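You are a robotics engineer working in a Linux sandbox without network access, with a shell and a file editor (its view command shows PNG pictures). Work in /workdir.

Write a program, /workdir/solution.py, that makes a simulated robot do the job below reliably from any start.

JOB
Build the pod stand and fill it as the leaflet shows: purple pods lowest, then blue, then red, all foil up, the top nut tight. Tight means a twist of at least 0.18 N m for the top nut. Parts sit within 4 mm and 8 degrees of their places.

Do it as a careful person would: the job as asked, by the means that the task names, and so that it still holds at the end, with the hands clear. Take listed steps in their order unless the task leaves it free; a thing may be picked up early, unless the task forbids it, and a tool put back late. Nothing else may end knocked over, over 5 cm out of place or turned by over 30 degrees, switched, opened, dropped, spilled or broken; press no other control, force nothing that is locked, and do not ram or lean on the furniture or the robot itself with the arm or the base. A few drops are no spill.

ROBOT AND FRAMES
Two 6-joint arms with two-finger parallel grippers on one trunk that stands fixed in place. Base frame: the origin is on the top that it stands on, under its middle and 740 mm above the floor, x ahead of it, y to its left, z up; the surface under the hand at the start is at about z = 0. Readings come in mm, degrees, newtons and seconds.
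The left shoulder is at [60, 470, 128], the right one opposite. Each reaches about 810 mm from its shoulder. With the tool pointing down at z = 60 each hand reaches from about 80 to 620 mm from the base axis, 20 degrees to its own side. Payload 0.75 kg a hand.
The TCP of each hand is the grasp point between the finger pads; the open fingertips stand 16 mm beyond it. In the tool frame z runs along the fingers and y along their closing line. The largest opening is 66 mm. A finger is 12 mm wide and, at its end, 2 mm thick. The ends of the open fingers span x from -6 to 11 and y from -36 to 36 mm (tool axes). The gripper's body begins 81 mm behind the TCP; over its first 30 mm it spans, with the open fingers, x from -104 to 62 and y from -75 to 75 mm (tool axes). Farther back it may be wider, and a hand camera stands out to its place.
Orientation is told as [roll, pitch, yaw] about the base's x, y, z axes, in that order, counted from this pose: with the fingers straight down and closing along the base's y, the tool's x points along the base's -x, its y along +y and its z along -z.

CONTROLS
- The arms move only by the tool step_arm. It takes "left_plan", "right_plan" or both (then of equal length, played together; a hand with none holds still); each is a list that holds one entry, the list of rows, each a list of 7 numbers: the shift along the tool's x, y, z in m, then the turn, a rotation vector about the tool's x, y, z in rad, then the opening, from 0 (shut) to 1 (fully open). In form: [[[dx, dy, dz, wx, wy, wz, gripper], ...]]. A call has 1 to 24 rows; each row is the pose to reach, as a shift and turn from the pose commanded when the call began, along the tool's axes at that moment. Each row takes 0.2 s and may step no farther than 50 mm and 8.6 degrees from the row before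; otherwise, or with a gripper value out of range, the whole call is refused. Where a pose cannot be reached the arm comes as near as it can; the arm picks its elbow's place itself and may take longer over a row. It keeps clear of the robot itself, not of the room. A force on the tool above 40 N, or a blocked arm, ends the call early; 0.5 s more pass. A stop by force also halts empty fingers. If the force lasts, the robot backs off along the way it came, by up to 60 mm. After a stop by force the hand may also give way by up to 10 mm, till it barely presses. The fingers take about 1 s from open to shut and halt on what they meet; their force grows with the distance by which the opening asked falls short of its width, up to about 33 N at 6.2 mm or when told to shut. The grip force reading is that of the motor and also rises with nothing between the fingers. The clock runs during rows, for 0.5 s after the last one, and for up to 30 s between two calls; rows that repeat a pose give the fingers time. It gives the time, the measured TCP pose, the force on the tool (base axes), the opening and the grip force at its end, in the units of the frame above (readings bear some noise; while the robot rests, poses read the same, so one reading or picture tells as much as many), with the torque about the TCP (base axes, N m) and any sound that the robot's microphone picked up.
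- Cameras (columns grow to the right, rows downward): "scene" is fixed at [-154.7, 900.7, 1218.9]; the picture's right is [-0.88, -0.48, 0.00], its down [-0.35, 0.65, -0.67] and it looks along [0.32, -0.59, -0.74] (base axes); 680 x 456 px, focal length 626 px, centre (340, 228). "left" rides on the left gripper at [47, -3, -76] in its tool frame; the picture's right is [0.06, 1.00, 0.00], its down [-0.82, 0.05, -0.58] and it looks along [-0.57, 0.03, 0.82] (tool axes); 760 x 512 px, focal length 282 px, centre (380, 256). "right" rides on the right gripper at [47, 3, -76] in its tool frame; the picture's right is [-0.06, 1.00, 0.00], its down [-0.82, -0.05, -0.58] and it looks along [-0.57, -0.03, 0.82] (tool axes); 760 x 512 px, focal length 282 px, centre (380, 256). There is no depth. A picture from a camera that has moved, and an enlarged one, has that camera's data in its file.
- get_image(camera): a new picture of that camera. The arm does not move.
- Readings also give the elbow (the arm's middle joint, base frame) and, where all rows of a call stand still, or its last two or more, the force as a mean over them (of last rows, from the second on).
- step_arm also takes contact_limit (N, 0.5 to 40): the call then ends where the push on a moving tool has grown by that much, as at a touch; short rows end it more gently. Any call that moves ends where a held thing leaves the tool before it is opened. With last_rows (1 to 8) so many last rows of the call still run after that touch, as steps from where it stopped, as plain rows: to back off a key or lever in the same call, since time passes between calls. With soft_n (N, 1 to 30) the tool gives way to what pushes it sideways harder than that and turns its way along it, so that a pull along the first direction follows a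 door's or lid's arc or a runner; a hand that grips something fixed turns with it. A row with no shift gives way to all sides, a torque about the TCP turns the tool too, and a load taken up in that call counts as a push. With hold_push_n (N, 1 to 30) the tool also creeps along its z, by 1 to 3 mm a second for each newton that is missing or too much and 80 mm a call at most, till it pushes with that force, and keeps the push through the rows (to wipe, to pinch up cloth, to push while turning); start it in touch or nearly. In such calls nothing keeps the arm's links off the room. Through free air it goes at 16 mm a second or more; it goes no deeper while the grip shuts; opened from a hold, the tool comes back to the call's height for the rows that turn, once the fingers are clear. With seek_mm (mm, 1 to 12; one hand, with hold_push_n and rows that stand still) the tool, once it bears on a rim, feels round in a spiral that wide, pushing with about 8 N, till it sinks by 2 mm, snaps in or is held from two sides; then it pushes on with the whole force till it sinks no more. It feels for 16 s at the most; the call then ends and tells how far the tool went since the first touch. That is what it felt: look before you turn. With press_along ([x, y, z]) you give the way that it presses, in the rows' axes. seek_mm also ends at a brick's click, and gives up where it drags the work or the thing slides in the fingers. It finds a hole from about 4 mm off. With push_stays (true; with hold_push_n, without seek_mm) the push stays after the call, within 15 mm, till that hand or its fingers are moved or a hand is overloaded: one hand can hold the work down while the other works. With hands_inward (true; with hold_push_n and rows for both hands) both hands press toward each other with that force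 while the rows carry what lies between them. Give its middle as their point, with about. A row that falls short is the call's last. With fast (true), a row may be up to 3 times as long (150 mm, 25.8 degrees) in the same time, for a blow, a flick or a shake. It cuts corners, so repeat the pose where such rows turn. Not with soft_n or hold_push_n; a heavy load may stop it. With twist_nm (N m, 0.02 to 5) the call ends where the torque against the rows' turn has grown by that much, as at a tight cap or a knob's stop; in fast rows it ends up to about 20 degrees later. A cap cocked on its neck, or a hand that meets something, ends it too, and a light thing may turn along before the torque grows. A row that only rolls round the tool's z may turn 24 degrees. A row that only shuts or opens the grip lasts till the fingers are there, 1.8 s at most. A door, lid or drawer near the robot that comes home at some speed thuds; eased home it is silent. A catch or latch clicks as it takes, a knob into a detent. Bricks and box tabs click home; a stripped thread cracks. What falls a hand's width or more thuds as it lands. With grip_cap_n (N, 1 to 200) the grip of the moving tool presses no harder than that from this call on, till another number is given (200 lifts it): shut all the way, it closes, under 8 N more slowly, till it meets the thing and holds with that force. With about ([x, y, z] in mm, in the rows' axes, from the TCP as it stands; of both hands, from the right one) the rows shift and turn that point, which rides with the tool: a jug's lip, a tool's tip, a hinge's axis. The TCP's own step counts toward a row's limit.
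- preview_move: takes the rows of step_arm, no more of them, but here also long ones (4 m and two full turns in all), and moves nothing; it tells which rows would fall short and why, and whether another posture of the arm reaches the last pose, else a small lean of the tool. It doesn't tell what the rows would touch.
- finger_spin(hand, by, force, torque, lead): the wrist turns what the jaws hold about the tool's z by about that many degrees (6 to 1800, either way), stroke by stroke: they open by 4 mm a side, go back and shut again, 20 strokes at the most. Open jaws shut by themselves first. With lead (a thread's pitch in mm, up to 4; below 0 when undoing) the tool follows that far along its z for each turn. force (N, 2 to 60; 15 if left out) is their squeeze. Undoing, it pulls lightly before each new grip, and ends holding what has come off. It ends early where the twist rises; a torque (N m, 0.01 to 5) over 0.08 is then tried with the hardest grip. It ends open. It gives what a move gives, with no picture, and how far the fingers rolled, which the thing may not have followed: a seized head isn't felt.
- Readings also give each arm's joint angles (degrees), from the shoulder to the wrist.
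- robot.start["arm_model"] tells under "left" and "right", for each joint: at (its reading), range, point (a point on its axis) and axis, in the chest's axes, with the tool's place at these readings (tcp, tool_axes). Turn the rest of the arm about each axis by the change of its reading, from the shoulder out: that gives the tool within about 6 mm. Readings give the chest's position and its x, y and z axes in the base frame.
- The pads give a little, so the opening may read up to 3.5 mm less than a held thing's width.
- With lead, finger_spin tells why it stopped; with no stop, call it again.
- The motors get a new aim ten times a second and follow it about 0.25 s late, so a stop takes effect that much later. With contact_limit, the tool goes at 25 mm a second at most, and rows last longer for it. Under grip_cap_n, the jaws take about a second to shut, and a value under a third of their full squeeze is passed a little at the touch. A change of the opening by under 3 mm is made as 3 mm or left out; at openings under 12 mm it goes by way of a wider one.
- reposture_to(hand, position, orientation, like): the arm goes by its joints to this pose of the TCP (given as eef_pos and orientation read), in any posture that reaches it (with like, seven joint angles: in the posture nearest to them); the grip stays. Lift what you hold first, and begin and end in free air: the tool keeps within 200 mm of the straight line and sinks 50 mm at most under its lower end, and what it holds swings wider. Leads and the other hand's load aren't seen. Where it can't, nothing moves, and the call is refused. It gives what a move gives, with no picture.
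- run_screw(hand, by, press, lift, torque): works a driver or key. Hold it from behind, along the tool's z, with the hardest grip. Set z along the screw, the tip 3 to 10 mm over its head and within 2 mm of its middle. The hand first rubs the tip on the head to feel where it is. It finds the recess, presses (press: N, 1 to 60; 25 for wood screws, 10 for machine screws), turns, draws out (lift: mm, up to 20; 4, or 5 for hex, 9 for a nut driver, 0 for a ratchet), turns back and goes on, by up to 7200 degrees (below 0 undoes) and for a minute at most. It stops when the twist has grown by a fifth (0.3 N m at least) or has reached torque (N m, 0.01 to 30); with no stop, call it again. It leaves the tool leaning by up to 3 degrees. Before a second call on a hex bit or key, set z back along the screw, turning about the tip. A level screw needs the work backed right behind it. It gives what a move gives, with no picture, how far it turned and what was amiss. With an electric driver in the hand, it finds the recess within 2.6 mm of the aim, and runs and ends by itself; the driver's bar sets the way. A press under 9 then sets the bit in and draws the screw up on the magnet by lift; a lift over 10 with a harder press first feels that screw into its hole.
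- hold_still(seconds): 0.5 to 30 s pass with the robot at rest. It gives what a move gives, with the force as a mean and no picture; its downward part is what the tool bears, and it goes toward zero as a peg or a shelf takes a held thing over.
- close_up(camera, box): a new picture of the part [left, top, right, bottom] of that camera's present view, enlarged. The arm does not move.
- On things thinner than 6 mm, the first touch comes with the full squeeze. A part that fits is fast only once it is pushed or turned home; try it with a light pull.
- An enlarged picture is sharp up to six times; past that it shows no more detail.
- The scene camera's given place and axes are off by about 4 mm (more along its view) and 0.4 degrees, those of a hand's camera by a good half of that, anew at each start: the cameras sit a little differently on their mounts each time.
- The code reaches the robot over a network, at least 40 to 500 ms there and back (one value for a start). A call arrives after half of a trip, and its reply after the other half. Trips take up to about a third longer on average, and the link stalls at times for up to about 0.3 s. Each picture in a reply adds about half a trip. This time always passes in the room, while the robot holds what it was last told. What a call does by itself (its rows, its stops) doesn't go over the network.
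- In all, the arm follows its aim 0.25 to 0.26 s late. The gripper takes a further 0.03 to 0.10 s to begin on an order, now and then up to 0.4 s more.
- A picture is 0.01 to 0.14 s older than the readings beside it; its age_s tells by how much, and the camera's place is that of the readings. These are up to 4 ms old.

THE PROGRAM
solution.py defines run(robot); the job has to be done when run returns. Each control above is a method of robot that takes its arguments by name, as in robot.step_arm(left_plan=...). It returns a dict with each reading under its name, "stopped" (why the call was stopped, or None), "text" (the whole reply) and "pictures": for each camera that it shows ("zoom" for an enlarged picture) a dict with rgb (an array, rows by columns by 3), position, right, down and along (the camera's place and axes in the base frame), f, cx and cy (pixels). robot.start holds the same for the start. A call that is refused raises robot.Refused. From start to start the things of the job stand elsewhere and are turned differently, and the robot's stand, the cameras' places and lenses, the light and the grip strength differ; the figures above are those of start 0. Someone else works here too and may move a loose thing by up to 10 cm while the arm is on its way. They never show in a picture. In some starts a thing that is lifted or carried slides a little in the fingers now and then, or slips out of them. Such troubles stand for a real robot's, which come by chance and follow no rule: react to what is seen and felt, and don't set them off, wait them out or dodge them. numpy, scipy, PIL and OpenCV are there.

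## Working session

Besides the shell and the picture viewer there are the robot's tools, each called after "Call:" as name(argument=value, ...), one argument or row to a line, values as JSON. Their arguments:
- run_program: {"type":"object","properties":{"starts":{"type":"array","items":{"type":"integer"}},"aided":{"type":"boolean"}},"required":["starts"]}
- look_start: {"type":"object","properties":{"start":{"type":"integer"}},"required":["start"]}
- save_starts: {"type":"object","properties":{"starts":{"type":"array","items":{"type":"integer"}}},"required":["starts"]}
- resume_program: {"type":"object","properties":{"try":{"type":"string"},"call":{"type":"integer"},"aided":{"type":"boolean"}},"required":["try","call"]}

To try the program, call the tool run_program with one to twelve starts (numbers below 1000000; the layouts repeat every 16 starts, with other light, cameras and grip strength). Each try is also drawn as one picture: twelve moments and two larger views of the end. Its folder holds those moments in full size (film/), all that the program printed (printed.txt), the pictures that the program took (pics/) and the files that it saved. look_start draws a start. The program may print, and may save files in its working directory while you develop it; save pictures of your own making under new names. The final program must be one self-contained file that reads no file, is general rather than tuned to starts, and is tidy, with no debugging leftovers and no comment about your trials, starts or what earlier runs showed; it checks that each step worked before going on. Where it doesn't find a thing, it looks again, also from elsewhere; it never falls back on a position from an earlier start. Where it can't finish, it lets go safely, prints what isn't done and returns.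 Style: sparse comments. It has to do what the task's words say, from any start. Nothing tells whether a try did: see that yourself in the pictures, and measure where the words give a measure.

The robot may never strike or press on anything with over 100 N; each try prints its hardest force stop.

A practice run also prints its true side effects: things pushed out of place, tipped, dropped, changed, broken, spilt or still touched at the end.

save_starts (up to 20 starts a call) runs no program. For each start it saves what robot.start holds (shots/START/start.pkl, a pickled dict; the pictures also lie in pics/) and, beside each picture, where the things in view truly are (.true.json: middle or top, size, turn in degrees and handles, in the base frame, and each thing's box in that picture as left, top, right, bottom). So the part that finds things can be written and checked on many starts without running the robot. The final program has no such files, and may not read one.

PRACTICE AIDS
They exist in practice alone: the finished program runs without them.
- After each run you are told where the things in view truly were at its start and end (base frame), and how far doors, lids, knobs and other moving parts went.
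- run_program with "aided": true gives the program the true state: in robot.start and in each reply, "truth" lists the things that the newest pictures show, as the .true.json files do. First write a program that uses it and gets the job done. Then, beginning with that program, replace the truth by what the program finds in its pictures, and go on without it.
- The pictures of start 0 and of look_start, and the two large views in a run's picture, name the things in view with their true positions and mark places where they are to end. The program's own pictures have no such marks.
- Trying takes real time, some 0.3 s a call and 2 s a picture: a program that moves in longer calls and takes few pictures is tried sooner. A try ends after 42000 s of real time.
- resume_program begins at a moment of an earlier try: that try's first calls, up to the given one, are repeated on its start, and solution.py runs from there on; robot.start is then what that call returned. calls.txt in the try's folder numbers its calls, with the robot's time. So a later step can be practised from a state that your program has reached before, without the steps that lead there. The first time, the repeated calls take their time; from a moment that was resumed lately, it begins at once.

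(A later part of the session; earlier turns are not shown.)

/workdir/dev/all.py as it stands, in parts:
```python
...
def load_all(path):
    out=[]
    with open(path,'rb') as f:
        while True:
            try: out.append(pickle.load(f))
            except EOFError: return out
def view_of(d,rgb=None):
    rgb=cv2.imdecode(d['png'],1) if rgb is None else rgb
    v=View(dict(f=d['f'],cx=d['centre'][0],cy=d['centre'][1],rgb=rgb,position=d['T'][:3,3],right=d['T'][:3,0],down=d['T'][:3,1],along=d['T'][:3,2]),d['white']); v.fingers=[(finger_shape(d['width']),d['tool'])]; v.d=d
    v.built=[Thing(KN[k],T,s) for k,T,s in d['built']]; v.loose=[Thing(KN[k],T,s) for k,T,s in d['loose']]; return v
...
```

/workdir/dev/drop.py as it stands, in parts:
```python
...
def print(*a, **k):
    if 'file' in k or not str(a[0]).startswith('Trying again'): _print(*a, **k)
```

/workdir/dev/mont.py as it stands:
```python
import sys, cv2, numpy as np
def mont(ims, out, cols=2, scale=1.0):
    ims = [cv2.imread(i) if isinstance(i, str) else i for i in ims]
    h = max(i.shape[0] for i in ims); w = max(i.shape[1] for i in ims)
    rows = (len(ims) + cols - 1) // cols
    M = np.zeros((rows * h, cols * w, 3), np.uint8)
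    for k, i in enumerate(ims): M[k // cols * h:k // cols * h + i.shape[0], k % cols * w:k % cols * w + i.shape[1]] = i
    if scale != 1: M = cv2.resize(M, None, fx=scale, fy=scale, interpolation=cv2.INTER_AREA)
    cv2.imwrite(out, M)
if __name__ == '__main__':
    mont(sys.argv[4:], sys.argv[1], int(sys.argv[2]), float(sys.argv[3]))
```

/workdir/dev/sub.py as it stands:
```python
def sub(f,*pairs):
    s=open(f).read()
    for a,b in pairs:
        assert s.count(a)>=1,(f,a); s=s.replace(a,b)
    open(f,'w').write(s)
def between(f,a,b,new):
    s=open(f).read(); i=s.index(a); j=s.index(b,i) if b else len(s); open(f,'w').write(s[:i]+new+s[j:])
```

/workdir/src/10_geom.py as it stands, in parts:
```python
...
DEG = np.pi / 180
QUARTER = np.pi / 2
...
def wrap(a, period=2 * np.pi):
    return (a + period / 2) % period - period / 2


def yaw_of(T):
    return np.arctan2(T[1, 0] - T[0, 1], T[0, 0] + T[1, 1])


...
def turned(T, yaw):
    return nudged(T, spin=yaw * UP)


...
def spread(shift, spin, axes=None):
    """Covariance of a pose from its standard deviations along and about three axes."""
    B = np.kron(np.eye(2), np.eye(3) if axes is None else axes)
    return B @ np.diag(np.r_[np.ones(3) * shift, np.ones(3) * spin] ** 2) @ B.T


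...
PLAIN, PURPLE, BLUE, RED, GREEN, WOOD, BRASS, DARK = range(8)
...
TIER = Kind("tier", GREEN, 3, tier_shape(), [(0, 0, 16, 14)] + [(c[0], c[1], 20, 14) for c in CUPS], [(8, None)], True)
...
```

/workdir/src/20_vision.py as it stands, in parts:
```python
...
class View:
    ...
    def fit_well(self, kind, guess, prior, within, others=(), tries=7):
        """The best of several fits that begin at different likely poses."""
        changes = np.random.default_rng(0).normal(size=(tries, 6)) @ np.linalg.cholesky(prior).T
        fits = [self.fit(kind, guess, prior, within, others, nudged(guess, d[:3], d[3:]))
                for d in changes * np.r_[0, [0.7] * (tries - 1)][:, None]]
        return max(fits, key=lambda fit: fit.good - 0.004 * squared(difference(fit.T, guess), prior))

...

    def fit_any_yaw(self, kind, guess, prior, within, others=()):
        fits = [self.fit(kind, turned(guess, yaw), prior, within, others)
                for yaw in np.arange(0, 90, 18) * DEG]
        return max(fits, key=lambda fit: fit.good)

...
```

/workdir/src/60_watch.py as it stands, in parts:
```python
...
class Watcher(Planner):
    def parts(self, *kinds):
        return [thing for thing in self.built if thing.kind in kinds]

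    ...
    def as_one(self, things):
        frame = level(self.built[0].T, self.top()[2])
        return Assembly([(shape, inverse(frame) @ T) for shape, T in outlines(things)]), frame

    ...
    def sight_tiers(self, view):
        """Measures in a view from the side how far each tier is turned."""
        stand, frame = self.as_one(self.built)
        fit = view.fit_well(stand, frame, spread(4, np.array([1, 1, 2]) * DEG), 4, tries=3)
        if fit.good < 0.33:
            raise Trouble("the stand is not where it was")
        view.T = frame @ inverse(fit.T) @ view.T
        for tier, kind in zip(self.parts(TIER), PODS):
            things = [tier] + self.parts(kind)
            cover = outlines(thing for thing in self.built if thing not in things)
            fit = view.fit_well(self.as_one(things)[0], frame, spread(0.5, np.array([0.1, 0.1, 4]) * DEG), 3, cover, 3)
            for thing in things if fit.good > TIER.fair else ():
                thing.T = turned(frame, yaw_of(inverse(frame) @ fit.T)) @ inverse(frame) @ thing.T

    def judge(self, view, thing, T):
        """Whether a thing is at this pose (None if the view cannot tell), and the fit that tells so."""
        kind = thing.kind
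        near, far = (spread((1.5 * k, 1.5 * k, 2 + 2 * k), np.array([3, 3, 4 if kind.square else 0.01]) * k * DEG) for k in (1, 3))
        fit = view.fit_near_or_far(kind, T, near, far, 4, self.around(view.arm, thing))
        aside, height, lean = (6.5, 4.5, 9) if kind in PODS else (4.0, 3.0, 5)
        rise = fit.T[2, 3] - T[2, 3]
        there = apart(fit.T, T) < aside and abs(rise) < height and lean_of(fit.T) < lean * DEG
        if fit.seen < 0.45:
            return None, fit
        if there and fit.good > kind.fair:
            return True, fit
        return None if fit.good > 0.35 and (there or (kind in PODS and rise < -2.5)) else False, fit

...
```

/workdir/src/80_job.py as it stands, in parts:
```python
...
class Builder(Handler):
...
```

```bash
cd /workdir && cat src/40_world.py src/50_plan.py
```

```text
# ---------------------------------------------------------------- calibration

def group_sightings(views, within):
    """Sorts the fits of all views into things; returns the things and rows of (view, thing, fit)."""
    things, rows = [], []
    for k, fit in sorted(((k, fit) for k, view in enumerate(views) for fit in view.fits), key=lambda row: -row[1].size):
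        seen = views[k].T @ inverse(fit.eye) @ fit.T
        alike = [(apart(seen, thing.T), i) for i, thing in enumerate(things)
                 if thing.kind.colour == fit.kind.colour and abs(thing.kind.height - fit.kind.height) < 5]
        distance, i = min(alike, default=(np.inf, 0))
        if distance > within:
            i = len(things)
            things.append(Thing(fit.kind, level(seen), fit.size))
        if things[i].kind is fit.kind:
            rows.append((k, i, fit))
    return things, rows


def adjust(arms, views, within):
    """Finds the arms' errors and the things' places that best explain all the views together."""
    things, rows = group_sightings(views, within)
    n = len(ERROR_SPREAD)
    jitter = np.r_[[0.4] * 3, [0.08 * DEG] * 3]
    prior = np.r_[np.tile(ERROR_SPREAD, 2), np.tile(jitter, len(views)), np.tile((300, 300, 3), len(things))]
    x = np.zeros(len(prior))
    x[:2 * n] = np.concatenate([arm.errors for arm in arms])
    first_thing = 2 * n + 6 * len(views)
    for looseness in (8, 8, 4, 2, 1, 0.5, 0.3, 0.3):
        H, g, cameras = np.diag(prior ** -2), -x / prior ** 2, []
        for k, view in enumerate(views):
            own = arms.index(view.arm) * n + np.arange(n)
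            shake = 2 * n + 6 * k + np.arange(6)
            C = view.arm.camera(view.q, x[own])
            rates = np.array([difference(view.arm.camera(view.q, x[own] + d), C) for d in np.eye(n) * 1e-5]).T * 1e5
            cameras.append((nudged(C, x[shake[:3]], x[shake[3:]]), np.c_[rates, np.eye(6)], np.r_[own, shake]))
        for k, i, fit in rows:
            C, rates, columns = cameras[k]
            place = first_thing + 3 * i + np.arange(3)
            seen = C @ inverse(fit.eye) @ fit.T
            T = nudged(things[i].T, (*x[place[:2]], 0), UP * x[place[2]])
            r = difference(seen, matched(fit.kind, T, seen))
            lever = np.eye(6)
            lever[:3, 3:] = np.cross(np.eye(3), seen[:3, 3] - C[:3, 3]).T
            J = np.c_[lever @ rates, -np.eye(6)[:, [0, 1, 5]]]
            yaw_doubt = {TIER: 0.4, POST: 3, BASE: 3}.get(fit.kind, 300) * DEG
            W = np.linalg.inv(2 * fit.cov + spread(looseness, (1.5 * DEG, 1.5 * DEG, yaw_doubt + looseness * 0.3 * DEG)))
            W /= 1 + (r @ W @ r / 12) ** 2 if looseness < 8 else 1 + r @ W @ r / 60
            columns = np.r_[columns, place]
            H[np.ix_(columns, columns)] += J.T @ W @ J
            g[columns] -= J.T @ W @ r
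        x += np.linalg.solve(H, g)
    for a, arm in enumerate(arms):
        arm.errors = x[a * n:(a + 1) * n]
    for view in views:
        view.T = view.arm.camera(view.q, view.arm.errors)
        view.fingers = [(finger_shape(OPEN), view.arm.tool(view.q))]
    cov = np.linalg.inv(H)
    return [cov[a * n:(a + 1) * n, a * n:(a + 1) * n] for a in range(2)]


# ---------------------------------------------------------------- the room

# tool poses (x, y, z, heading, tilt) of the right arm that show its half of the table; mirrored for the left
LOOKOUTS = [(330, -100, 200, 60, 28), (440, -110, 200, 15, 25), (390, -230, 200, -30, 8), (420, -390, 210, 5, 12),
            (300, -250, 200, 100, 10), (250, -120, 190, 115, 22), (350, -150, 170, 50, -2), (270, -290, 215, 30, -22),
            (380, -410, 195, -40, -20), (290, -420, 220, -20, -24), (150, -210, 260, 5, -20)]
PARKED = (300, -400, 230, 15, -10)
RAIL_ENDS = np.array([(0, 64, -89, 46), (0, -64, -89, 46)], float)  # the robot keeps these farther from its body
FIXED = np.array([(0, 0, 55, 900)] + [(705, y, 42, 110) for y in range(110, 540, 35)], float)


def lookout(arm, x, y, z, heading, tilt):
    return arm.joints(hand_pose((x, -arm.sign * y, z), -arm.sign * heading * DEG, tilt * DEG))


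def hand_balls(width):
    """Balls (x, y, z, radius) that cover the hand, in the tool frame."""
    z = np.linspace(16, -58, 9)
    across, thick = (np.interp(-z, (-16, 25, 58), v) for v in ((6, 14, 17), (2, 22, 34)))
    fingers = [np.c_[a * across + 2, side * (width / 2 + b * thick), z, 0 * z]
               for a in (-1, 0, 1) for b in (0, 1) for side in (-1, 1)]
    rail = [(x, y, -89, 17) for x in (-11, 11) for y in np.linspace(-64, 64, 8)]
    sliders = [(x, side * (width / 2 + y), -69, 15) for x in (-10, 10) for y in (8, 24) for side in (-1, 1)]
    cameras = [(48, 0, -84, 20), (28, 0, -88, 18), (-45, 0, -128, 24), (-80, -13, -121, 32), (-80, 13, -121, 32)]
    return np.vstack(fingers + [rail, sliders, cameras, [(0, 0, z, 43) for z in (-118, -145, -172, -HAND)]])


def thing_balls(kind):
    rims = [ring(r - 3, z, int(6 + r / 2)) + (x, y, 0) for x, y, r, top in kind.drums for z in (3, top - 3)]
    points = np.vstack(rims + [[(x, y, 3) for x, y in kind.drums[:, :2]], ring(kind.radius / 2, 3, 12)])
    return np.c_[points, np.full(len(points), 3.0)]


def moved_balls(T, balls):
    return np.c_[carry(T, balls[:, :3]), balls[:, 3]]


def link_balls(arm, q):
    """Balls along the forearm and the upper arm."""
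    foot, (swing, shoulder, elbow) = arm.foot(arm.errors), (q + arm.errors[:6])[:3]
    knee, bend, fore = ((rz(swing) @ ry(a))[:, 2] for a in (shoulder, shoulder + BEND, shoulder + elbow))
    points = [UPPER * bend + s * fore for s in np.linspace(FORE - 50, 0, 5)] + [s * knee for s in np.linspace(300, 0, 6)]
    return np.c_[carry(foot, points), np.full(len(points), 38.0)]


def gap_to_drums(balls, drums):
    side = np.hypot(balls[:, :1] - drums[:, 0], balls[:, 1:2] - drums[:, 1]) - drums[:, 2]
    above = balls[:, 2:3] - drums[:, 3]
    outside = np.hypot(np.maximum(side, 0), np.maximum(above, 0))
    return (outside + np.minimum(np.maximum(side, above), 0) - balls[:, 3:]).min(initial=np.inf)


def gap_to_balls(balls, others):
    return (cdist(balls[:, :3], others[:, :3]) - balls[:, 3:] - others[:, 3]).min()


def gap_to_room(balls):
    x, y, z, r = balls.T
    leaflet = np.maximum.reduce([0.9 * (568 - x) + 0.42 * z, y + 45, z - 290])
    return min((np.minimum(leaflet, y + 606) - r).min(), gap_to_drums(balls, FIXED))


def span(a, b):
    """The length of a joint move, with the wrist counting less."""
    return np.abs((b - a) / (1.5, 1.5, 1.5, 5, 4, 6)).max()


def detour(arm, goal, clear):
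    """Grows trees of clear moves from both ends until they meet; returns the way, or None."""
    def grow(tree, target):
        path = min(tree, key=lambda path: span(path[-1], target))
        for q in np.linspace(path[-1], target, 2 + int(span(path[-1], target) / (6 * DEG)))[1:]:
            if not clear(path[-1], q):
                break
            path = path + [q]
            tree.append(path)
        return path

    rng, trees = np.random.default_rng(0), ([[arm.q]], [[goal]])
    for n in range(1500):
        place, heading, tilt = rng.uniform((120, -480, 80), (560, 480, 380)), rng.uniform(0, 360), rng.uniform(-20, 45)
        target = arm.joints(hand_pose(place, heading * DEG, tilt * DEG))
        if target is None:
            continue
        first = grow(trees[n % 2], target)
        second = grow(trees[1 - n % 2], first[-1])
        if span(first[-1], second[-1]) < 1e-6:
            path, way = second + first[::-1] if n % 2 else first + second[::-1], []
            while len(path) > 1:
                path = path[next((k for k in range(len(path) - 1, 1, -1) if clear(path[0], path[k])), 1):]
                way.append(path[0])
            return way


class Thing:
    def __init__(self, kind, T, size=0.0):
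        self.kind, self.T, self.size = kind, T, size

    def stands(self):
        return lean_of(self.T) < 6 * DEG and self.T[2, 3] < 6

    def drums(self):
        if lean_of(self.T) < 20 * DEG:
            drums = self.kind.drums
            return np.c_[carry(self.T, drums[:, :3] * (1, 1, 0))[:, :2], drums[:, 2], drums[:, 3] + self.T[2, 3]]
        balls = moved_balls(self.T, thing_balls(self.kind))
        return np.c_[balls[:, :2], np.full(len(balls), 6), balls[:, 2] + 3]


def level(T, z=0.0):
    return standing(T[0, 3], T[1, 3], z, yaw_of(T))


def grounded(T, cov):
    """The likeliest pose near T that stands flat on the table."""
    known = [2, 3, 4]
    change = cov[:, known] @ np.linalg.solve(cov[np.ix_(known, known)] + np.diag([0.3, 1e-5, 1e-5]),
                                             difference(level(T), T)[known])
    return level(nudged(T, change[:3], change[3:]))


def matched(kind, T, like):
    """Of the poses that look the same as T, the one nearest to like."""
    yaw = yaw_of(inverse(T) @ like)
    return T @ standing(0, 0, 0, yaw - wrap(yaw, QUARTER) if kind.square else yaw)


class Bench:
    """The two arms and what is known of the things on the table."""

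    def __init__(self, robot):
        self.robot = robot
        self.arms = [Arm(robot, "left"), Arm(robot, "right")]
        self.loose, self.built = [], []
        self.gone = []  # things as they were last thought to be
        self.tried = []  # the grips tried since the stand last changed

    def other(self, arm):
        return self.arms[arm is self.arms[0]]

    def room(self, arm, width=None, without=(), load=None, floor=0.0, alone=False):
        """A function that tells how far the arm keeps from everything at given joint positions."""
        own = hand_balls(max(arm.width, arm.opening) if width is None else width)
        if load:
            own = np.vstack([own, moved_balls(load[1], thing_balls(load[0]))])
        drums = np.vstack([np.zeros((0, 4))] + [t.drums() for t in self.loose + self.built if t not in without])
        other = self.other(arm)
        other_at = lookout(other, *PARKED) if alone else other.q
        partner = np.vstack([link_balls(other, other_at), moved_balls(other.tool(other_at), hand_balls(OPEN))[::3]])
        feet = np.array([(*a.shoulder[:2, 3], r, top) for a in self.arms for r, top in ((108, 25), (90, 165))])

        def clearance(q):
            H = arm.tool(q)
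            hand, links = moved_balls(H, own), link_balls(arm, q)
            both = np.vstack([hand, links[:5]])
            solid = hand if floor else hand[hand[:, 3] > 5]
            return min(gap_to_drums(both, drums), gap_to_room(both), gap_to_drums(hand, feet),
                       gap_to_drums(moved_balls(H, RAIL_ENDS), feet[1::2]),
                       gap_to_balls(both, partner) - 20, gap_to_balls(hand, links[6:]),
                       (solid[:, 2] - solid[:, 3]).min() - floor, 3 * (links[5, 1] + 566) if arm.sign < 0 else np.inf)
        return clearance

    def route(self, arm, goal):
        """Joint positions that lead to the goal well clear of everything."""
        clearance = self.room(arm, load=arm.held and (arm.held.kind, arm.grasp), floor=28)
        ends = [(arm.tool(q)[:3, 3], clearance(q) - 2) for q in (arm.q, goal)]

        def clear(a, b, margin=25):
            for q in np.linspace(a, b, 2 + int(span(a, b) / DEG))[1:]:
                p = arm.tool(q)[:3, 3]
                if clearance(q) < min(margin, *(gap + margin * np.linalg.norm(p - end) / 100 for end, gap in ends)):
                    return False
            return True

        def above(q, dz):
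            T = raised(arm.tool(q), dz)
            inward = unit((arm.shoulder - T)[:3, 3] * (1, 1, 0))
            options = (arm.joints(nudged(T, inward * d)) for d in (0, 30, 60, 100))
            return next((option for option in options if option is not None), q)

        def ways():
            yield [goal]
            for dz in (40, 80, 130, 180):
                start, middle, end = (above(q, dz) for q in (arm.q, (arm.q + goal) / 2, goal))
                yield from ([middle, goal], [start, goal], [end, goal], [start, end, goal])

        way = next((way for way in ways() if all(map(clear, [arm.q] + way, way))), None)
        way = way or detour(arm, goal, clear) or detour(arm, goal, lambda a, b: clear(a, b, 15))
        if not way:
            raise Trouble("there is no clear way for the arm")
        return way

    def go(self, arm, goal, stride=34.0):
        if goal is None:
            raise Trouble("a pose is out of reach")
        for _ in range(3):
            for q in self.route(arm, goal):
                arm.follow([q], stride)
            if np.abs(arm.q - goal).max() < 2.5 * DEG:
                return
            arm.aim = None
        raise Trouble("the arm did not get where it was sent")

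    def park(self, arm):
        goal = lookout(arm, *PARKED)
        if np.abs(arm.q - goal).max() > 8 * DEG:
            self.go(arm, goal)

    def survey(self):
        """Looks over the table with both hands, learning the arms' errors and where the things are."""
        views = []
        for arm in self.arms:
            self.park(self.other(arm))
            for spot in LOOKOUTS:
                self.go(arm, lookout(arm, *spot))
                views.append(arm.look())
        for slack, rounds in ((15, (50, 20)), (6, (12,))):
            for view in views:
                view.fits = view.find(slack)
            for within in rounds:
                adjust(self.arms, views, within)
        for view in views:
            self.take_in(view, view.fits)

    def forget(self, thing):
        self.gone.append(thing)
        if thing in self.loose:
            self.loose.remove(thing)

    def refuted(self, fit):
        """Whether closer looks have twice failed to find the thing that a fit shows."""
        return sum(thing.kind is fit.kind and np.abs(thing.T - fit.T)[:3, 3].max() < 9 for thing in self.gone) > 1

    def take_in(self, view, fits):
        """Brings the list of loose things up to date with what a view shows."""
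        found = []
        for fit in fits:
            T = grounded(view.T @ inverse(fit.eye) @ fit.T, fit.cov)
            if self.built and (fit.kind is BASE or apart(T, self.built[0].T) < 60):
                if fit.kind is BASE and len(self.built) == 1 and apart(T, self.built[0].T) > 6:
                    self.built[0].T = T
                continue
            if self.refuted(fit):
                continue
            same = min(self.loose, key=lambda thing: apart(T, thing.T), default=None)
            doubt = np.clip(3000 / fit.size, 8, 30)
            if same is None or apart(T, same.T) > max(doubt, 25):
                same = Thing(fit.kind, T)
                self.loose.append(same)
            if fit.size > 0.7 * same.size or apart(T, same.T) > doubt:
                same.kind, same.T, same.size = fit.kind, T, fit.size
            found.append(same)
        everything = self.loose + self.built
        for thing in [t for t in self.loose if t not in found]:
            if view.shows_bare(thing.kind, thing.T, outlines(t for t in everything if t is not thing)):
                self.forget(thing)


# ---------------------------------------------------------------- choosing grips

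class Grip:
    """The point at this height on a thing's axis is held this far beyond the TCP."""

    def __init__(self, height, beyond, width, spare, force):
        self.height, self.beyond, self.width, self.force = height, beyond, width, force
        self.taking, self.leaving = width + spare, width + 9

    def hand(self, T, heading, tilt):
        return hand_pose(carry(T, self.height * UP), heading, tilt) @ pose((-2, 0, -self.beyond))

    def holds(self, width):
        return abs(width - self.width) < (self.taking - self.width) / 2


GRIPS = {TIER: Grip(8, 13, 32, 11, 200), POST: Grip(33, 4, 28, 16, 200), TOP_POST: Grip(33, 4, 28, 16, 200),
         LID: Grip(10.5, 13, 32, 16, 200), NUT: Grip(17.5, 9, 28, 16, 200),
         **{pod: Grip(26.4, 9, 38, 15, 8) for pod in PODS}}
FALLEN_GRIPS = {POST: Grip(30, 9, 28, 18, 200), TOP_POST: Grip(30, 9, 28, 18, 200), NUT: Grip(16, 11, 28, 18, 200),
                **{pod: Grip(12, 7, 34, 20, 8) for pod in PODS}}
FINGERTIPS = np.array([(x, y, 16) for x in (-4, 8) for y in (-20, 20)], float)
HEADINGS = np.arange(24) * 15 * DEG
TILTS = np.array([26, 19, 33, 11, 40, 2, 47, -10, -20]) * DEG
ALL_TILTS = np.arange(-42, 57, 7) * DEG
LIFT = 55


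class Seat:
    """Where a thing is to go, and how far it sinks from the first touch until it is there."""

    def __init__(self, T, depth=0.0):
        self.T, self.depth = T, depth
        self.hover = max(depth + 17, 38)


class Option:
    """A way to take a thing; span is the angle that the nut can be turned by in one stroke."""

    def __init__(self, cost, thing, arm, grip, heading, tilt, span=0.0):
        self.cost, self.thing, self.arm, self.grip, self.heading, self.tilt = cost, thing, arm, grip, heading, tilt
        self.span, self.T = span, thing.T

    def resembles(self, other):
        return (self.arm is other.arm and apart(self.T, other.T) < 15 and abs(self.tilt - other.tilt) < 10 * DEG
                and abs(wrap(self.heading - other.heading)) < 35 * DEG)


def drawn_back(H):
    return raised(H, 28) @ pose((0, 0, -42))


def strain(q):
    """Grows as the arm nears full stretch, a straight wrist or a joint's end."""
    q = q / DEG
    excess = [38 - q[2], 40 - q[4], (q[4] - 105) / 2, (abs(q[3]) - 40) / 3, (abs(q[5]) - 60) / 6, (q[2] - 140) / 2]
    return (np.maximum(excess, 0) ** 2).sum() / 100 + abs(q[5]) / 150


def regrips(kind, T):
    """Rows of (cost, heading, tilt, pitch): grips on a thing and the turns that bring it towards upright."""
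    lean, lie = lean_of(T), lie_of(T)
    if lean < 10 * DEG or kind.radius > 30:
        turns = [(0, yaw_of(T) + h, 0) for h in (HEADINGS[3::6] if kind is TIER else HEADINGS)]
    elif lean > 150 * DEG:
        turns = [(0, h, side * 82 * DEG) for h in HEADINGS for side in (-1, 1)]
    else:
        pitches = [(rest / (8 * DEG), min(lean, 100 * DEG) - rest) for rest in np.arange(0, min(kind.steady, lean), 10 * DEG)]
        turns = [(cost, lie + np.pi * (side < 0), side * pitch) for side in (-1, 1) for cost, pitch in pitches + [(12, 0)]]
        turns += [(18, h, 0) for h in HEADINGS[::2] if kind.height < 30]
    return [(cost + ((tilt + pitch / 2 - 12 * DEG) / (25 * DEG)) ** 2, heading, tilt, pitch)
            for tilt in ALL_TILTS for cost, heading, pitch in turns if -45 * DEG < tilt + pitch < 60 * DEG]


class Planner(Bench):
    def cheapest(self, options):
        return min((option for option in options if np.isfinite(option.cost)), default=None,
                   key=lambda option: option.cost + 4 * sum(map(option.resembles, self.tried)))

    def rater(self, arm, thing, width, lift):
        """A function that rates a tool pose for taking or leaving the thing; inf where it cannot be done."""
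        clearance = self.room(arm, width, without=[thing], alone=True)

        def rate(H):
            joints = []
            for T in (raised(H, lift), H, drawn_back(H), raised(H, 15)):
                joints.append(arm.joints(T))
                if joints[-1] is None or carry(T, FINGERTIPS)[:, 2].min() < 0:
                    return np.inf
            gap = min(clearance(q) for q in joints)
            return max(map(strain, joints)) + max(0, 10 - gap) ** 2 / 16 if gap > 1.5 else np.inf
        return rate

    def direct_options(self, thing, seats):
        """The ways to take an upright thing that also serve to seat it."""
        kind, grip = thing.kind, GRIPS[thing.kind]
        usable = [k for k in range(24) if kind is not TIER or k % 6 == 3]

        def costs(rate, T, tilt):
            table = np.full(24, np.inf)
            table[usable] = [rate(grip.hand(T, yaw_of(T) + HEADINGS[k], tilt)) for k in usable]
            return table

        for arm in self.arms if lean_of(thing.T) < 10 * DEG else ():
            take, leave = self.rater(arm, thing, grip.taking, LIFT), self.rater(arm, thing, grip.leaving, seats[0].hover)
            for tilt in TILTS:
                taking = costs(take, thing.T, tilt)
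                if np.isinf(taking).all():
                    continue
                leaving = np.min([costs(leave, seat.T, tilt) for seat in seats], 0)
                keyed = np.tile(leaving.reshape(4, 6).min(0), 4)
                leaving = keyed if kind.square else keyed.max() if kind is TOP_POST else leaving.min()
                total = taking + leaving + ((tilt - 24 * DEG) / (12 * DEG)) ** 2 + max(0, -arm.sign * thing.T[1, 3]) / 100
                yield from (Option(total[k], thing, arm, grip, yaw_of(thing.T) + HEADINGS[k], tilt) for k in usable)

    def free_spots(self, arm, thing):
        """A few roomy places on the table, well within the arm's reach and away from the stand."""
        x, y = (a.ravel() for a in np.mgrid[150:541:15, -420:421:15])
        drums = np.vstack([t.drums() for t in self.loose + self.built if t is not thing] + [FIXED])
        gap = (np.hypot(x[:, None] - drums[:, 0], y[:, None] - drums[:, 1]) - drums[:, 2]).min(1) - thing.kind.radius
        stand, reach = (np.hypot(x - T[0, 3], y - T[1, 3]) for T in (self.built[0].T, arm.shoulder))
        away = np.hypot(x - thing.T[0, 3], y - thing.T[1, 3])
        cost = np.abs(reach - 480) + 0.2 * away + 4 * np.maximum(70 - gap, 0) + 3 * np.maximum(230 - stand, 0)
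        cost[(gap < 22) | (stand < 165) | (np.hypot(x, y) < 190) | ((x + thing.kind.radius > 510) & (y < 0))] = np.inf
        spots = []
        while len(spots) < 3 and np.isfinite(cost).any():
            i = cost.argmin()
            spots.append(np.array([x[i], y[i], 0.0]))
            cost[np.hypot(x - x[i], y - y[i]) < 90] = np.inf
        return spots

    def shifting_options(self, thing):
        """The ways to take a thing and leave it at a free place, turned towards upright if it is not."""
        kind, upright = thing.kind, lean_of(thing.T) < 40 * DEG
        grip = GRIPS[kind] if upright else FALLEN_GRIPS.get(kind)
        for arm in self.arms if grip else ():
            take, leave = self.rater(arm, thing, grip.taking, LIFT), self.rater(arm, thing, grip.leaving, 38)
            spots, rated = self.free_spots(arm, thing), {}
            for cost, heading, tilt, pitch in regrips(kind, thing.T) if spots else ():
                H = grip.hand(thing.T, heading, tilt)
                cost += take(H)
                if np.isinf(cost):
                    continue
                R = rz(yaw_of(thing.T)) if upright and not pitch else turn(-pitch * H[:3, 1]) @ thing.T[:3, :3]
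                if (tilt, pitch) not in rated:
                    rated[tilt, pitch] = min(leave(kind.resting(rz(yaw) @ R, spot) @ inverse(thing.T) @ H)
                                             for spot in spots for yaw in HEADINGS[::2])
                yield Option(cost + rated[tilt, pitch], thing, arm, grip, heading, tilt)

    def seating(self, arm, seats):
        """The seat and its turn that suit the thing as it is held and, if it is left lying, its next grip; or None."""
        kind = arm.held.kind
        rate = self.rater(arm, arm.held, arm.grip.leaving, seats[0].hover)

        def cost_of(T):
            cost = rate(T @ inverse(arm.grasp))
            if np.isinf(cost) or lean_of(T) < 40 * DEG or kind not in FALLEN_GRIPS:
                return cost
            return cost + min(50, *(extra + rate(FALLEN_GRIPS[kind].hand(T, heading, tilt))
                                    for extra, heading, tilt, _ in regrips(kind, T) if extra < 12))

        keyed = seats[0].depth and (kind.square or kind is TOP_POST)
        cost, i, yaw = min((cost_of(turned(seat.T, yaw)), i, yaw)
                           for i, seat in enumerate(seats) for yaw in (HEADINGS[::6] if keyed else HEADINGS))
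        return Seat(turned(seats[i].T, yaw), seats[i].depth) if np.isfinite(cost) else None

    def landing(self, arm):
        """A free place where the held thing can be left standing or, if its grip does not allow that, lying."""
        kind, spots = arm.held.kind, self.free_spots(arm, arm.held)
        postures = [np.eye(4)] + [hand_pose(UP, 0, tilt) @ arm.grasp for tilt in ALL_TILTS]
        postures.sort(key=lambda T: min(lean_of(T), kind.steady + abs(lean_of(T) - 85 * DEG)))
        for posture in postures if spots else ():
            places = [kind.resting(posture[:3, :3], spot) for spot in spots]
            lowest = carry(places[0] @ inverse(arm.grasp), FINGERTIPS)[:, 2].min()
            if seat := self.seating(arm, [Seat(raised(T, np.clip(1 - lowest, 0, 6))) for T in places]):
                return seat
        raise Trouble(f"there is no place to leave the {kind.name}")

    def strokes(self, nut):
        """The ways to turn the nut; the longer, the cheaper."""
        grip = GRIPS[NUT]
        for arm in self.arms:
            rate = self.rater(arm, nut, grip.taking, 12)
            for tilt in TILTS[TILTS > 15 * DEG]:
                costs = np.tile([rate(grip.hand(nut.T, heading, tilt)) for heading in HEADINGS], 2)
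                yield from (Option(costs[k:k + n + 1].max() - n, nut, arm, grip, (k + n) * 15 * DEG, tilt, span=n * 15 * DEG)
                            for k in range(24) for n in range(3, 8))

    def viewpoints(self, point, arms, tilts=(-20, 0, 20, 40), distance=115):
        """Arms and joint positions that show a point from different sides, the easiest first."""
        rows, chosen = [], []
        for arm in arms:
            clearance = self.room(arm, OPEN, floor=60, alone=True)
            for heading in HEADINGS:
                for tilt in np.array(tilts) * DEG:
                    q = arm.joints(hand_pose(point, heading, tilt) @ pose((-5, 0, -distance)))
                    if q is not None and clearance(q) > 15:
                        rows.append((strain(q) + ((tilt / DEG - np.mean(tilts)) / 30) ** 2, heading, arm, q))
        for cost, heading, arm, q in sorted(rows, key=lambda row: row[0]):
            if cost < 12 and all(abs(wrap(heading - other)) > 55 * DEG for other, _, _ in chosen):
                chosen.append((heading, arm, q))
        return [(arm, q) for _, arm, q in chosen[:4]]

    def lookouts(self, point):
        """Arms and joint positions that show the whole table between them, those near a point first."""
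        rows = []
        for arm in self.arms:
            clearance = self.room(arm, OPEN, alone=True)
            for x, y, z, heading, tilt in LOOKOUTS:
                options = (lookout(arm, x, y, z + dz, heading, tilt) for dz in (0, 50, 100))
                q = next((q for q in options if q is not None and clearance(q) > 20), None)
                if q is not None:
                    rows.append((arm.sign * point[1] < 0, np.hypot(x - point[0], -arm.sign * y - point[1]), arm, q))
        return [row[2:] for row in sorted(rows, key=lambda row: row[:2])]
```

```bash
cd /workdir && cat > dev/side2.py <<'EOF'
# side2.py run..: replays sight_tiers offline against truth
exec(open('/workdir/dev/all.py').read())
class A: held=None
for run in sys.argv[1:]:
  for d in load_all(f'/workdir/runs/{run}/views.pkl'):
    if not ({'look_under','twist'} & set(d['caller'])): continue
    v=view_of(d); b=Builder.__new__(Builder); b.built,b.loose=v.built,v.loose; v.arm=A; t0=time.time()
    tiers=b.parts(TIER)
    if len(tiers)<2: continue
    try: b.sight_tiers(v)
    except Trouble: print(run,d['n'],'trouble'); continue
    tr=d['truth']; tr=tr['things'] if isinstance(tr,dict) else tr or []
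    ty=[t['yaw'] for t in sorted((t for t in tr if t['name']=='pod tier' and t['centre'][2]>15),key=lambda t:t['centre'][2])]
    my=[float(wrap(yaw_of(t.T)-yaw_of(tiers[0].T),QUARTER)/DEG) for t in tiers[1:]]
    tt=[wrap(y-ty[0],90) for y in ty[1:]]
    print(run,d['n'],np.round(my,1),tt,'ERR %.1f'%np.abs(np.array(my)-tt).max() if len(tt)==len(my) else '',f'{time.time()-t0:.1f}s')
EOF
python dev/side2.py 042_start3 042_start5 042_start8 042_start10
```

```text
042_start3 220 [1.] [1.0] ERR 0.0 0.4s
042_start3 222 [1.5] [1.0] ERR 0.5 0.5s
042_start3 225 [1.2] [1.0] ERR 0.2 0.5s
042_start3 379 [-0.   0.7] [0.0, 1.0] ERR 0.3 0.8s
042_start3 382 [0.2 0.8] [0.0, 1.0] ERR 0.2 0.7s
042_start3 385 [-0.1  0.9] [0.0, 1.0] ERR 0.1 0.6s
042_start3 540 [1.4 3.6] [2.0, 4.0] ERR 0.6 0.8s
042_start3 543 [1.6 4.4] [2.0, 4.0] ERR 0.4 0.8s
042_start3 545 [1.3 3.3] [2.0, 4.0] ERR 0.7 1.1s
042_start3 550 [1.7 4.3] [2.0, 4.0] ERR 0.3 0.8s
042_start3 730 [1.7 4.3] [-3.0, 0.0] ERR 4.7 1.1s
042_start3 734 [2.  2.6] [-4.0, -2.0] ERR 6.0 1.2s
042_start3 736 [2.3 1.5] [-4.0, -5.0] ERR 6.5 1.2s
042_start3 738 [2.3 1. ] [-6.0, -6.0] ERR 8.3 1.4s
042_start3 741 [0.7 1.9] [-5.0, -3.0] ERR 5.7 1.0s
042_start3 747 [0.7 1.8] [-5.0, -3.0] ERR 5.7 1.1s
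042_start3 750 [-4.6 -2.9] [-5.0, -3.0] ERR 0.4 1.4s
042_start3 752 [-4.7 -3.8] [-5.0, -3.0] ERR 0.8 0.8s
042_start5 217 [-0.1] [0.0] ERR 0.1 0.4s
042_start5 220 [-0.3] [0.0] ERR 0.3 0.5s
042_start5 222 [-0.4] [0.0] ERR 0.4 0.4s
042_start5 366 [ 0.1 -0.2] [0.0, 0.0] ERR 0.2 0.7s
042_start5 369 [-0.1 -0.5] [0.0, 0.0] ERR 0.5 0.7s
042_start5 372 [ 0.3 -0.1] [0.0, 0.0] ERR 0.3 0.9s
042_start5 375 [0.4 0.3] [0.0, 0.0] ERR 0.4 0.7s
042_start5 499 [1.6 1.4] [2.0, 1.0] ERR 0.4 0.8s
042_start5 502 [1.8 1.2] [2.0, 1.0] ERR 0.2 0.9s
042_start5 505 [1.9 1.3] [2.0, 1.0] ERR 0.3 0.8s
042_start5 508 [2.2 1.9] [2.0, 1.0] ERR 0.9 0.7s
042_start5 648 [0.8 0.6] [1.0, 1.0] ERR 0.4 0.9s
042_start5 651 [0.7 0.1] [1.0, 1.0] ERR 0.9 1.1s
042_start5 653 [1.2 0.8] [1.0, 1.0] ERR 0.2 0.9s
042_start5 812 [-3.2 -3.1] [-3.0, -3.0] ERR 0.2 1.3s
042_start5 816 [-3.2 -3.2] [-3.0, -3.0] ERR 0.2 1.2s
042_start5 818 [-3.1 -2.6] [-3.0, -2.0] ERR 0.6 1.1s
042_start5 820 [-2.6 -1. ] [-3.0, 0.0] ERR 1.0 1.1s
042_start5 823 [-2.9 -3. ] [-3.0, -2.0] ERR 1.0 1.1s
042_start5 828 [-3.  -2.7] [-3.0, -2.0] ERR 0.7 1.1s
042_start5 830 [-2.7 -1.9] [-3.0, -2.0] ERR 0.3 1.0s
042_start5 832 [-1.3 -0.1] [-1.0, 0.0] ERR 0.3 1.1s
042_start5 835 [-2.3 -2.6] [-2.0, -2.0] ERR 0.6 1.1s
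042_start5 839 [-2.3 -2.3] [-2.0, -2.0] ERR 0.3 1.2s
042_start5 841 [-2.2 -2.2] [-2.0, -2.0] ERR 0.2 1.1s
042_start5 843 [-1.6 -0.4] [-2.0, 0.0] ERR 0.4 1.2s
042_start5 851 [-1.7 -1.6] [-2.0, -2.0] ERR 0.4 0.9s
042_start5 854 [-2.  -2.4] [-2.0, -2.0] ERR 0.4 1.0s
042_start5 857 [-1.9 -1.6] [-2.0, -2.0] ERR 0.4 0.8s
042_start8 222 [1.4] [1.0] ERR 0.4 0.5s
042_start8 225 [1.] [1.0] ERR 0.0 0.5s
042_start8 384 [1.1 0.6] [1.0, 1.0] ERR 0.4 0.8s
042_start8 387 [0.9 0.6] [1.0, 1.0] ERR 0.4 1.0s
042_start8 390 [0.5 0.6] [1.0, 1.0] ERR 0.5 0.9s
042_start8 393 [0.8 0.6] [1.0, 1.0] ERR 0.4 0.7s
042_start8 568 [-0.1  0.7] [0.0, 0.0] ERR 0.7 1.2s
042_start8 571 [0.4 0.6] [0.0, 0.0] ERR 0.6 1.2s
042_start8 573 [-0.1  0.3] [0.0, 0.0] ERR 0.3 0.8s
042_start8 576 [0.3 0.6] [0.0, 0.0] ERR 0.6 0.9s
042_start8 807 [-0.2 -0.7] [0.0, -1.0] ERR 0.3 0.8s
042_start8 810 [-0.4 -0.7] [0.0, -1.0] ERR 0.4 0.9s
042_start8 813 [-0.8 -0.9] [0.0, -1.0] ERR 0.8 0.8s
042_start8 816 [-0.6 -0.8] [0.0, -1.0] ERR 0.6 0.7s
042_start8 980 [-0.5 -3.8] [-1.0, -3.0] ERR 0.8 1.1s
042_start8 983 [-0.5 -3.2] [-1.0, -3.0] ERR 0.5 1.1s
042_start8 985 [-0.9 -3.3] [-1.0, -3.0] ERR 0.3 0.8s
042_start8 988 [-0.4 -3.7] [-1.0, -3.0] ERR 0.7 1.0s
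042_start8 1167 [-1.7 -2.4] [-1.0, -2.0] ERR 0.7 1.0s
042_start8 1171 [-1.8 -2.4] [-1.0, -2.0] ERR 0.8 0.9s
042_start8 1173 [-1.5 -1.5] [-1.0, -1.0] ERR 0.5 0.9s
042_start8 1175 [-0.   0.7] [0.0, 1.0] ERR 0.3 1.0s
042_start8 1178 [-0.4 -1. ] [0.0, -1.0] ERR 0.4 1.0s
042_start8 1184 [-0.  -0.6] [0.0, -1.0] ERR 0.4 1.0s
042_start8 1187 [-0.4 -1.1] [0.0, -1.0] ERR 0.4 1.0s
042_start8 1190 [ 0.1 -0.9] [0.0, -1.0] ERR 0.1 1.0s
042_start10 248 [-0.2] [0.0] ERR 0.2 0.5s
042_start10 251 [-0.4] [0.0] ERR 0.4 0.4s
042_start10 253 [-0.1] [0.0] ERR 0.1 0.4s
042_start10 403 [0.3 1.6] [1.0, 2.0] ERR 0.7 0.8s
042_start10 406 [0.4 1.8] [1.0, 2.0] ERR 0.6 0.8s
042_start10 408 [0.4 1.3] [1.0, 2.0] ERR 0.7 1.0s
042_start10 413 [0.5 1.8] [1.0, 2.0] ERR 0.5 0.7s
042_start10 583 [-0.6 -0.9] [0.0, 0.0] ERR 0.9 1.0s
042_start10 586 [-0.6 -1. ] [0.0, 0.0] ERR 1.0 1.0s
042_start10 588 [-0.2 -0.3] [0.0, 0.0] ERR 0.3 0.8s
042_start10 591 [-0.3 -0.8] [0.0, 0.0] ERR 0.8 0.9s
042_start10 772 [-2.2 -0.6] [-1.0, 1.0] ERR 1.6 0.9s
042_start10 778 [-1.4  0.6] [-1.0, 1.0] ERR 0.4 1.0s
042_start10 781 [-2.  -0.4] [-1.0, 1.0] ERR 1.4 0.9s
042_start10 784 [-0.4  1.2] [-1.0, 1.0] ERR 0.6 0.9s
```

```bash
cd /workdir && python - <<'EOF'
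exec(open('dev/sub.py').read())
sub('src/20_vision.py', ('''    def fit_any_yaw(self, kind, guess, prior, within, others=()):
        fits = [self.fit(kind, turned(guess, yaw), prior, within, others)
                for yaw in np.arange(0, 90, 18) * DEG]
''','''    def fit_any_yaw(self, kind, guess, prior, within, others=(), yaws=range(0, 90, 18)):
        fits = [self.fit(kind, turned(guess, yaw * DEG), prior, within, others) for yaw in yaws]
'''))
sub('src/60_watch.py', ('''            fit = view.fit_well(self.as_one(things)[0], frame, spread(0.5, np.array([0.1, 0.1, 4]) * DEG), 3, cover, 3)
''','''            prior = spread(0.5, np.array([0.1, 0.1, 4]) * DEG)
            fit = view.fit_any_yaw(self.as_one(things)[0], frame, prior, 2, cover, range(-12, 13, 3))
'''), ("else (4.0, 3.0, 5)", "else (4.0, 4.5 if kind.colour == WOOD else 3.0, 5)"))
EOF
grep -n "WOOD" src/10_geom.py; python dev/side2.py 042_start3 042_start10
```

```text
257:PLAIN, PURPLE, BLUE, RED, GREEN, WOOD, BRASS, DARK = range(8)
279:    return Shape().lathe([(0, 0), (14, 0), (14, 44), (0, 44)], WOOD).square_hole(7.3, 0, -UP)
310:POST = Kind("post", WOOD, 2, with_peg(post_body(), 44), [(0, 0, 14, 44), (0, 0, 10, 74)], [(2, 14), (34, 14)], True)
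311:TOP_POST = Kind("top post", WOOD, 1, top_post_shape(), [(0, 0, 14, 44), (0, 0, 5, 73)], [(2, 14), (34, 14)])
316:SOCKET = Kind("socket", WOOD, 0, Shape().lathe([(0, 0), (14, 0), (14, 3)], WOOD).square_hole(7.3, 0, -UP),
042_start3 220 [1.] [1.0] ERR 0.0 1.2s
042_start3 222 [1.5] [1.0] ERR 0.5 1.0s
042_start3 225 [1.2] [1.0] ERR 0.2 1.0s
042_start3 379 [-0.   0.6] [0.0, 1.0] ERR 0.4 1.7s
042_start3 382 [0.3 0.9] [0.0, 1.0] ERR 0.3 1.8s
042_start3 385 [-0.1  0.9] [0.0, 1.0] ERR 0.1 1.7s
042_start3 540 [1.4 3.7] [2.0, 4.0] ERR 0.6 1.8s
042_start3 543 [1.6 4.1] [2.0, 4.0] ERR 0.4 2.1s
042_start3 545 [1.3 3.2] [2.0, 4.0] ERR 0.8 2.3s
042_start3 550 [1.4 3.9] [2.0, 4.0] ERR 0.6 2.3s
042_start3 730 [-3.5 -0.8] [-3.0, 0.0] ERR 0.8 2.1s
042_start3 734 [-3.7 -3. ] [-4.0, -2.0] ERR 1.0 2.4s
042_start3 736 [-4.7 -5.3] [-4.0, -5.0] ERR 0.7 2.4s
042_start3 738 [-5.7 -7.1] [-6.0, -6.0] ERR 1.1 2.5s
042_start3 741 [-5.3 -4. ] [-5.0, -3.0] ERR 1.0 2.2s
042_start3 747 [-5.2 -4.2] [-5.0, -3.0] ERR 1.2 2.3s
042_start3 750 [-5.1 -3.4] [-5.0, -3.0] ERR 0.4 2.2s
042_start3 752 [-4.7 -3.8] [-5.0, -3.0] ERR 0.8 2.0s
042_start10 248 [-0.2] [0.0] ERR 0.2 1.3s
042_start10 251 [-0.4] [0.0] ERR 0.4 0.9s
042_start10 253 [-0.] [0.0] ERR 0.0 1.0s
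042_start10 403 [0.3 1.6] [1.0, 2.0] ERR 0.7 1.7s
042_start10 406 [0.4 1.8] [1.0, 2.0] ERR 0.6 1.6s
042_start10 408 [0.4 1.2] [1.0, 2.0] ERR 0.8 1.9s
042_start10 413 [0.5 1.8] [1.0, 2.0] ERR 0.5 1.8s
042_start10 583 [-0.5 -0.9] [0.0, 0.0] ERR 0.9 2.0s
042_start10 586 [-0.2 -0.7] [0.0, 0.0] ERR 0.7 2.0s
042_start10 588 [-0.3 -0.3] [0.0, 0.0] ERR 0.3 2.0s
042_start10 591 [-0.3 -0.8] [0.0, 0.0] ERR 0.8 2.0s
042_start10 772 [-2.2 -0.6] [-1.0, 1.0] ERR 1.6 1.8s
042_start10 778 [-1.3  0.6] [-1.0, 1.0] ERR 0.4 1.8s
042_start10 781 [-2.4 -0.8] [-1.0, 1.0] ERR 1.8 1.8s
042_start10 784 [-0.3  1.1] [-1.0, 1.0] ERR 0.7 2.0s
```

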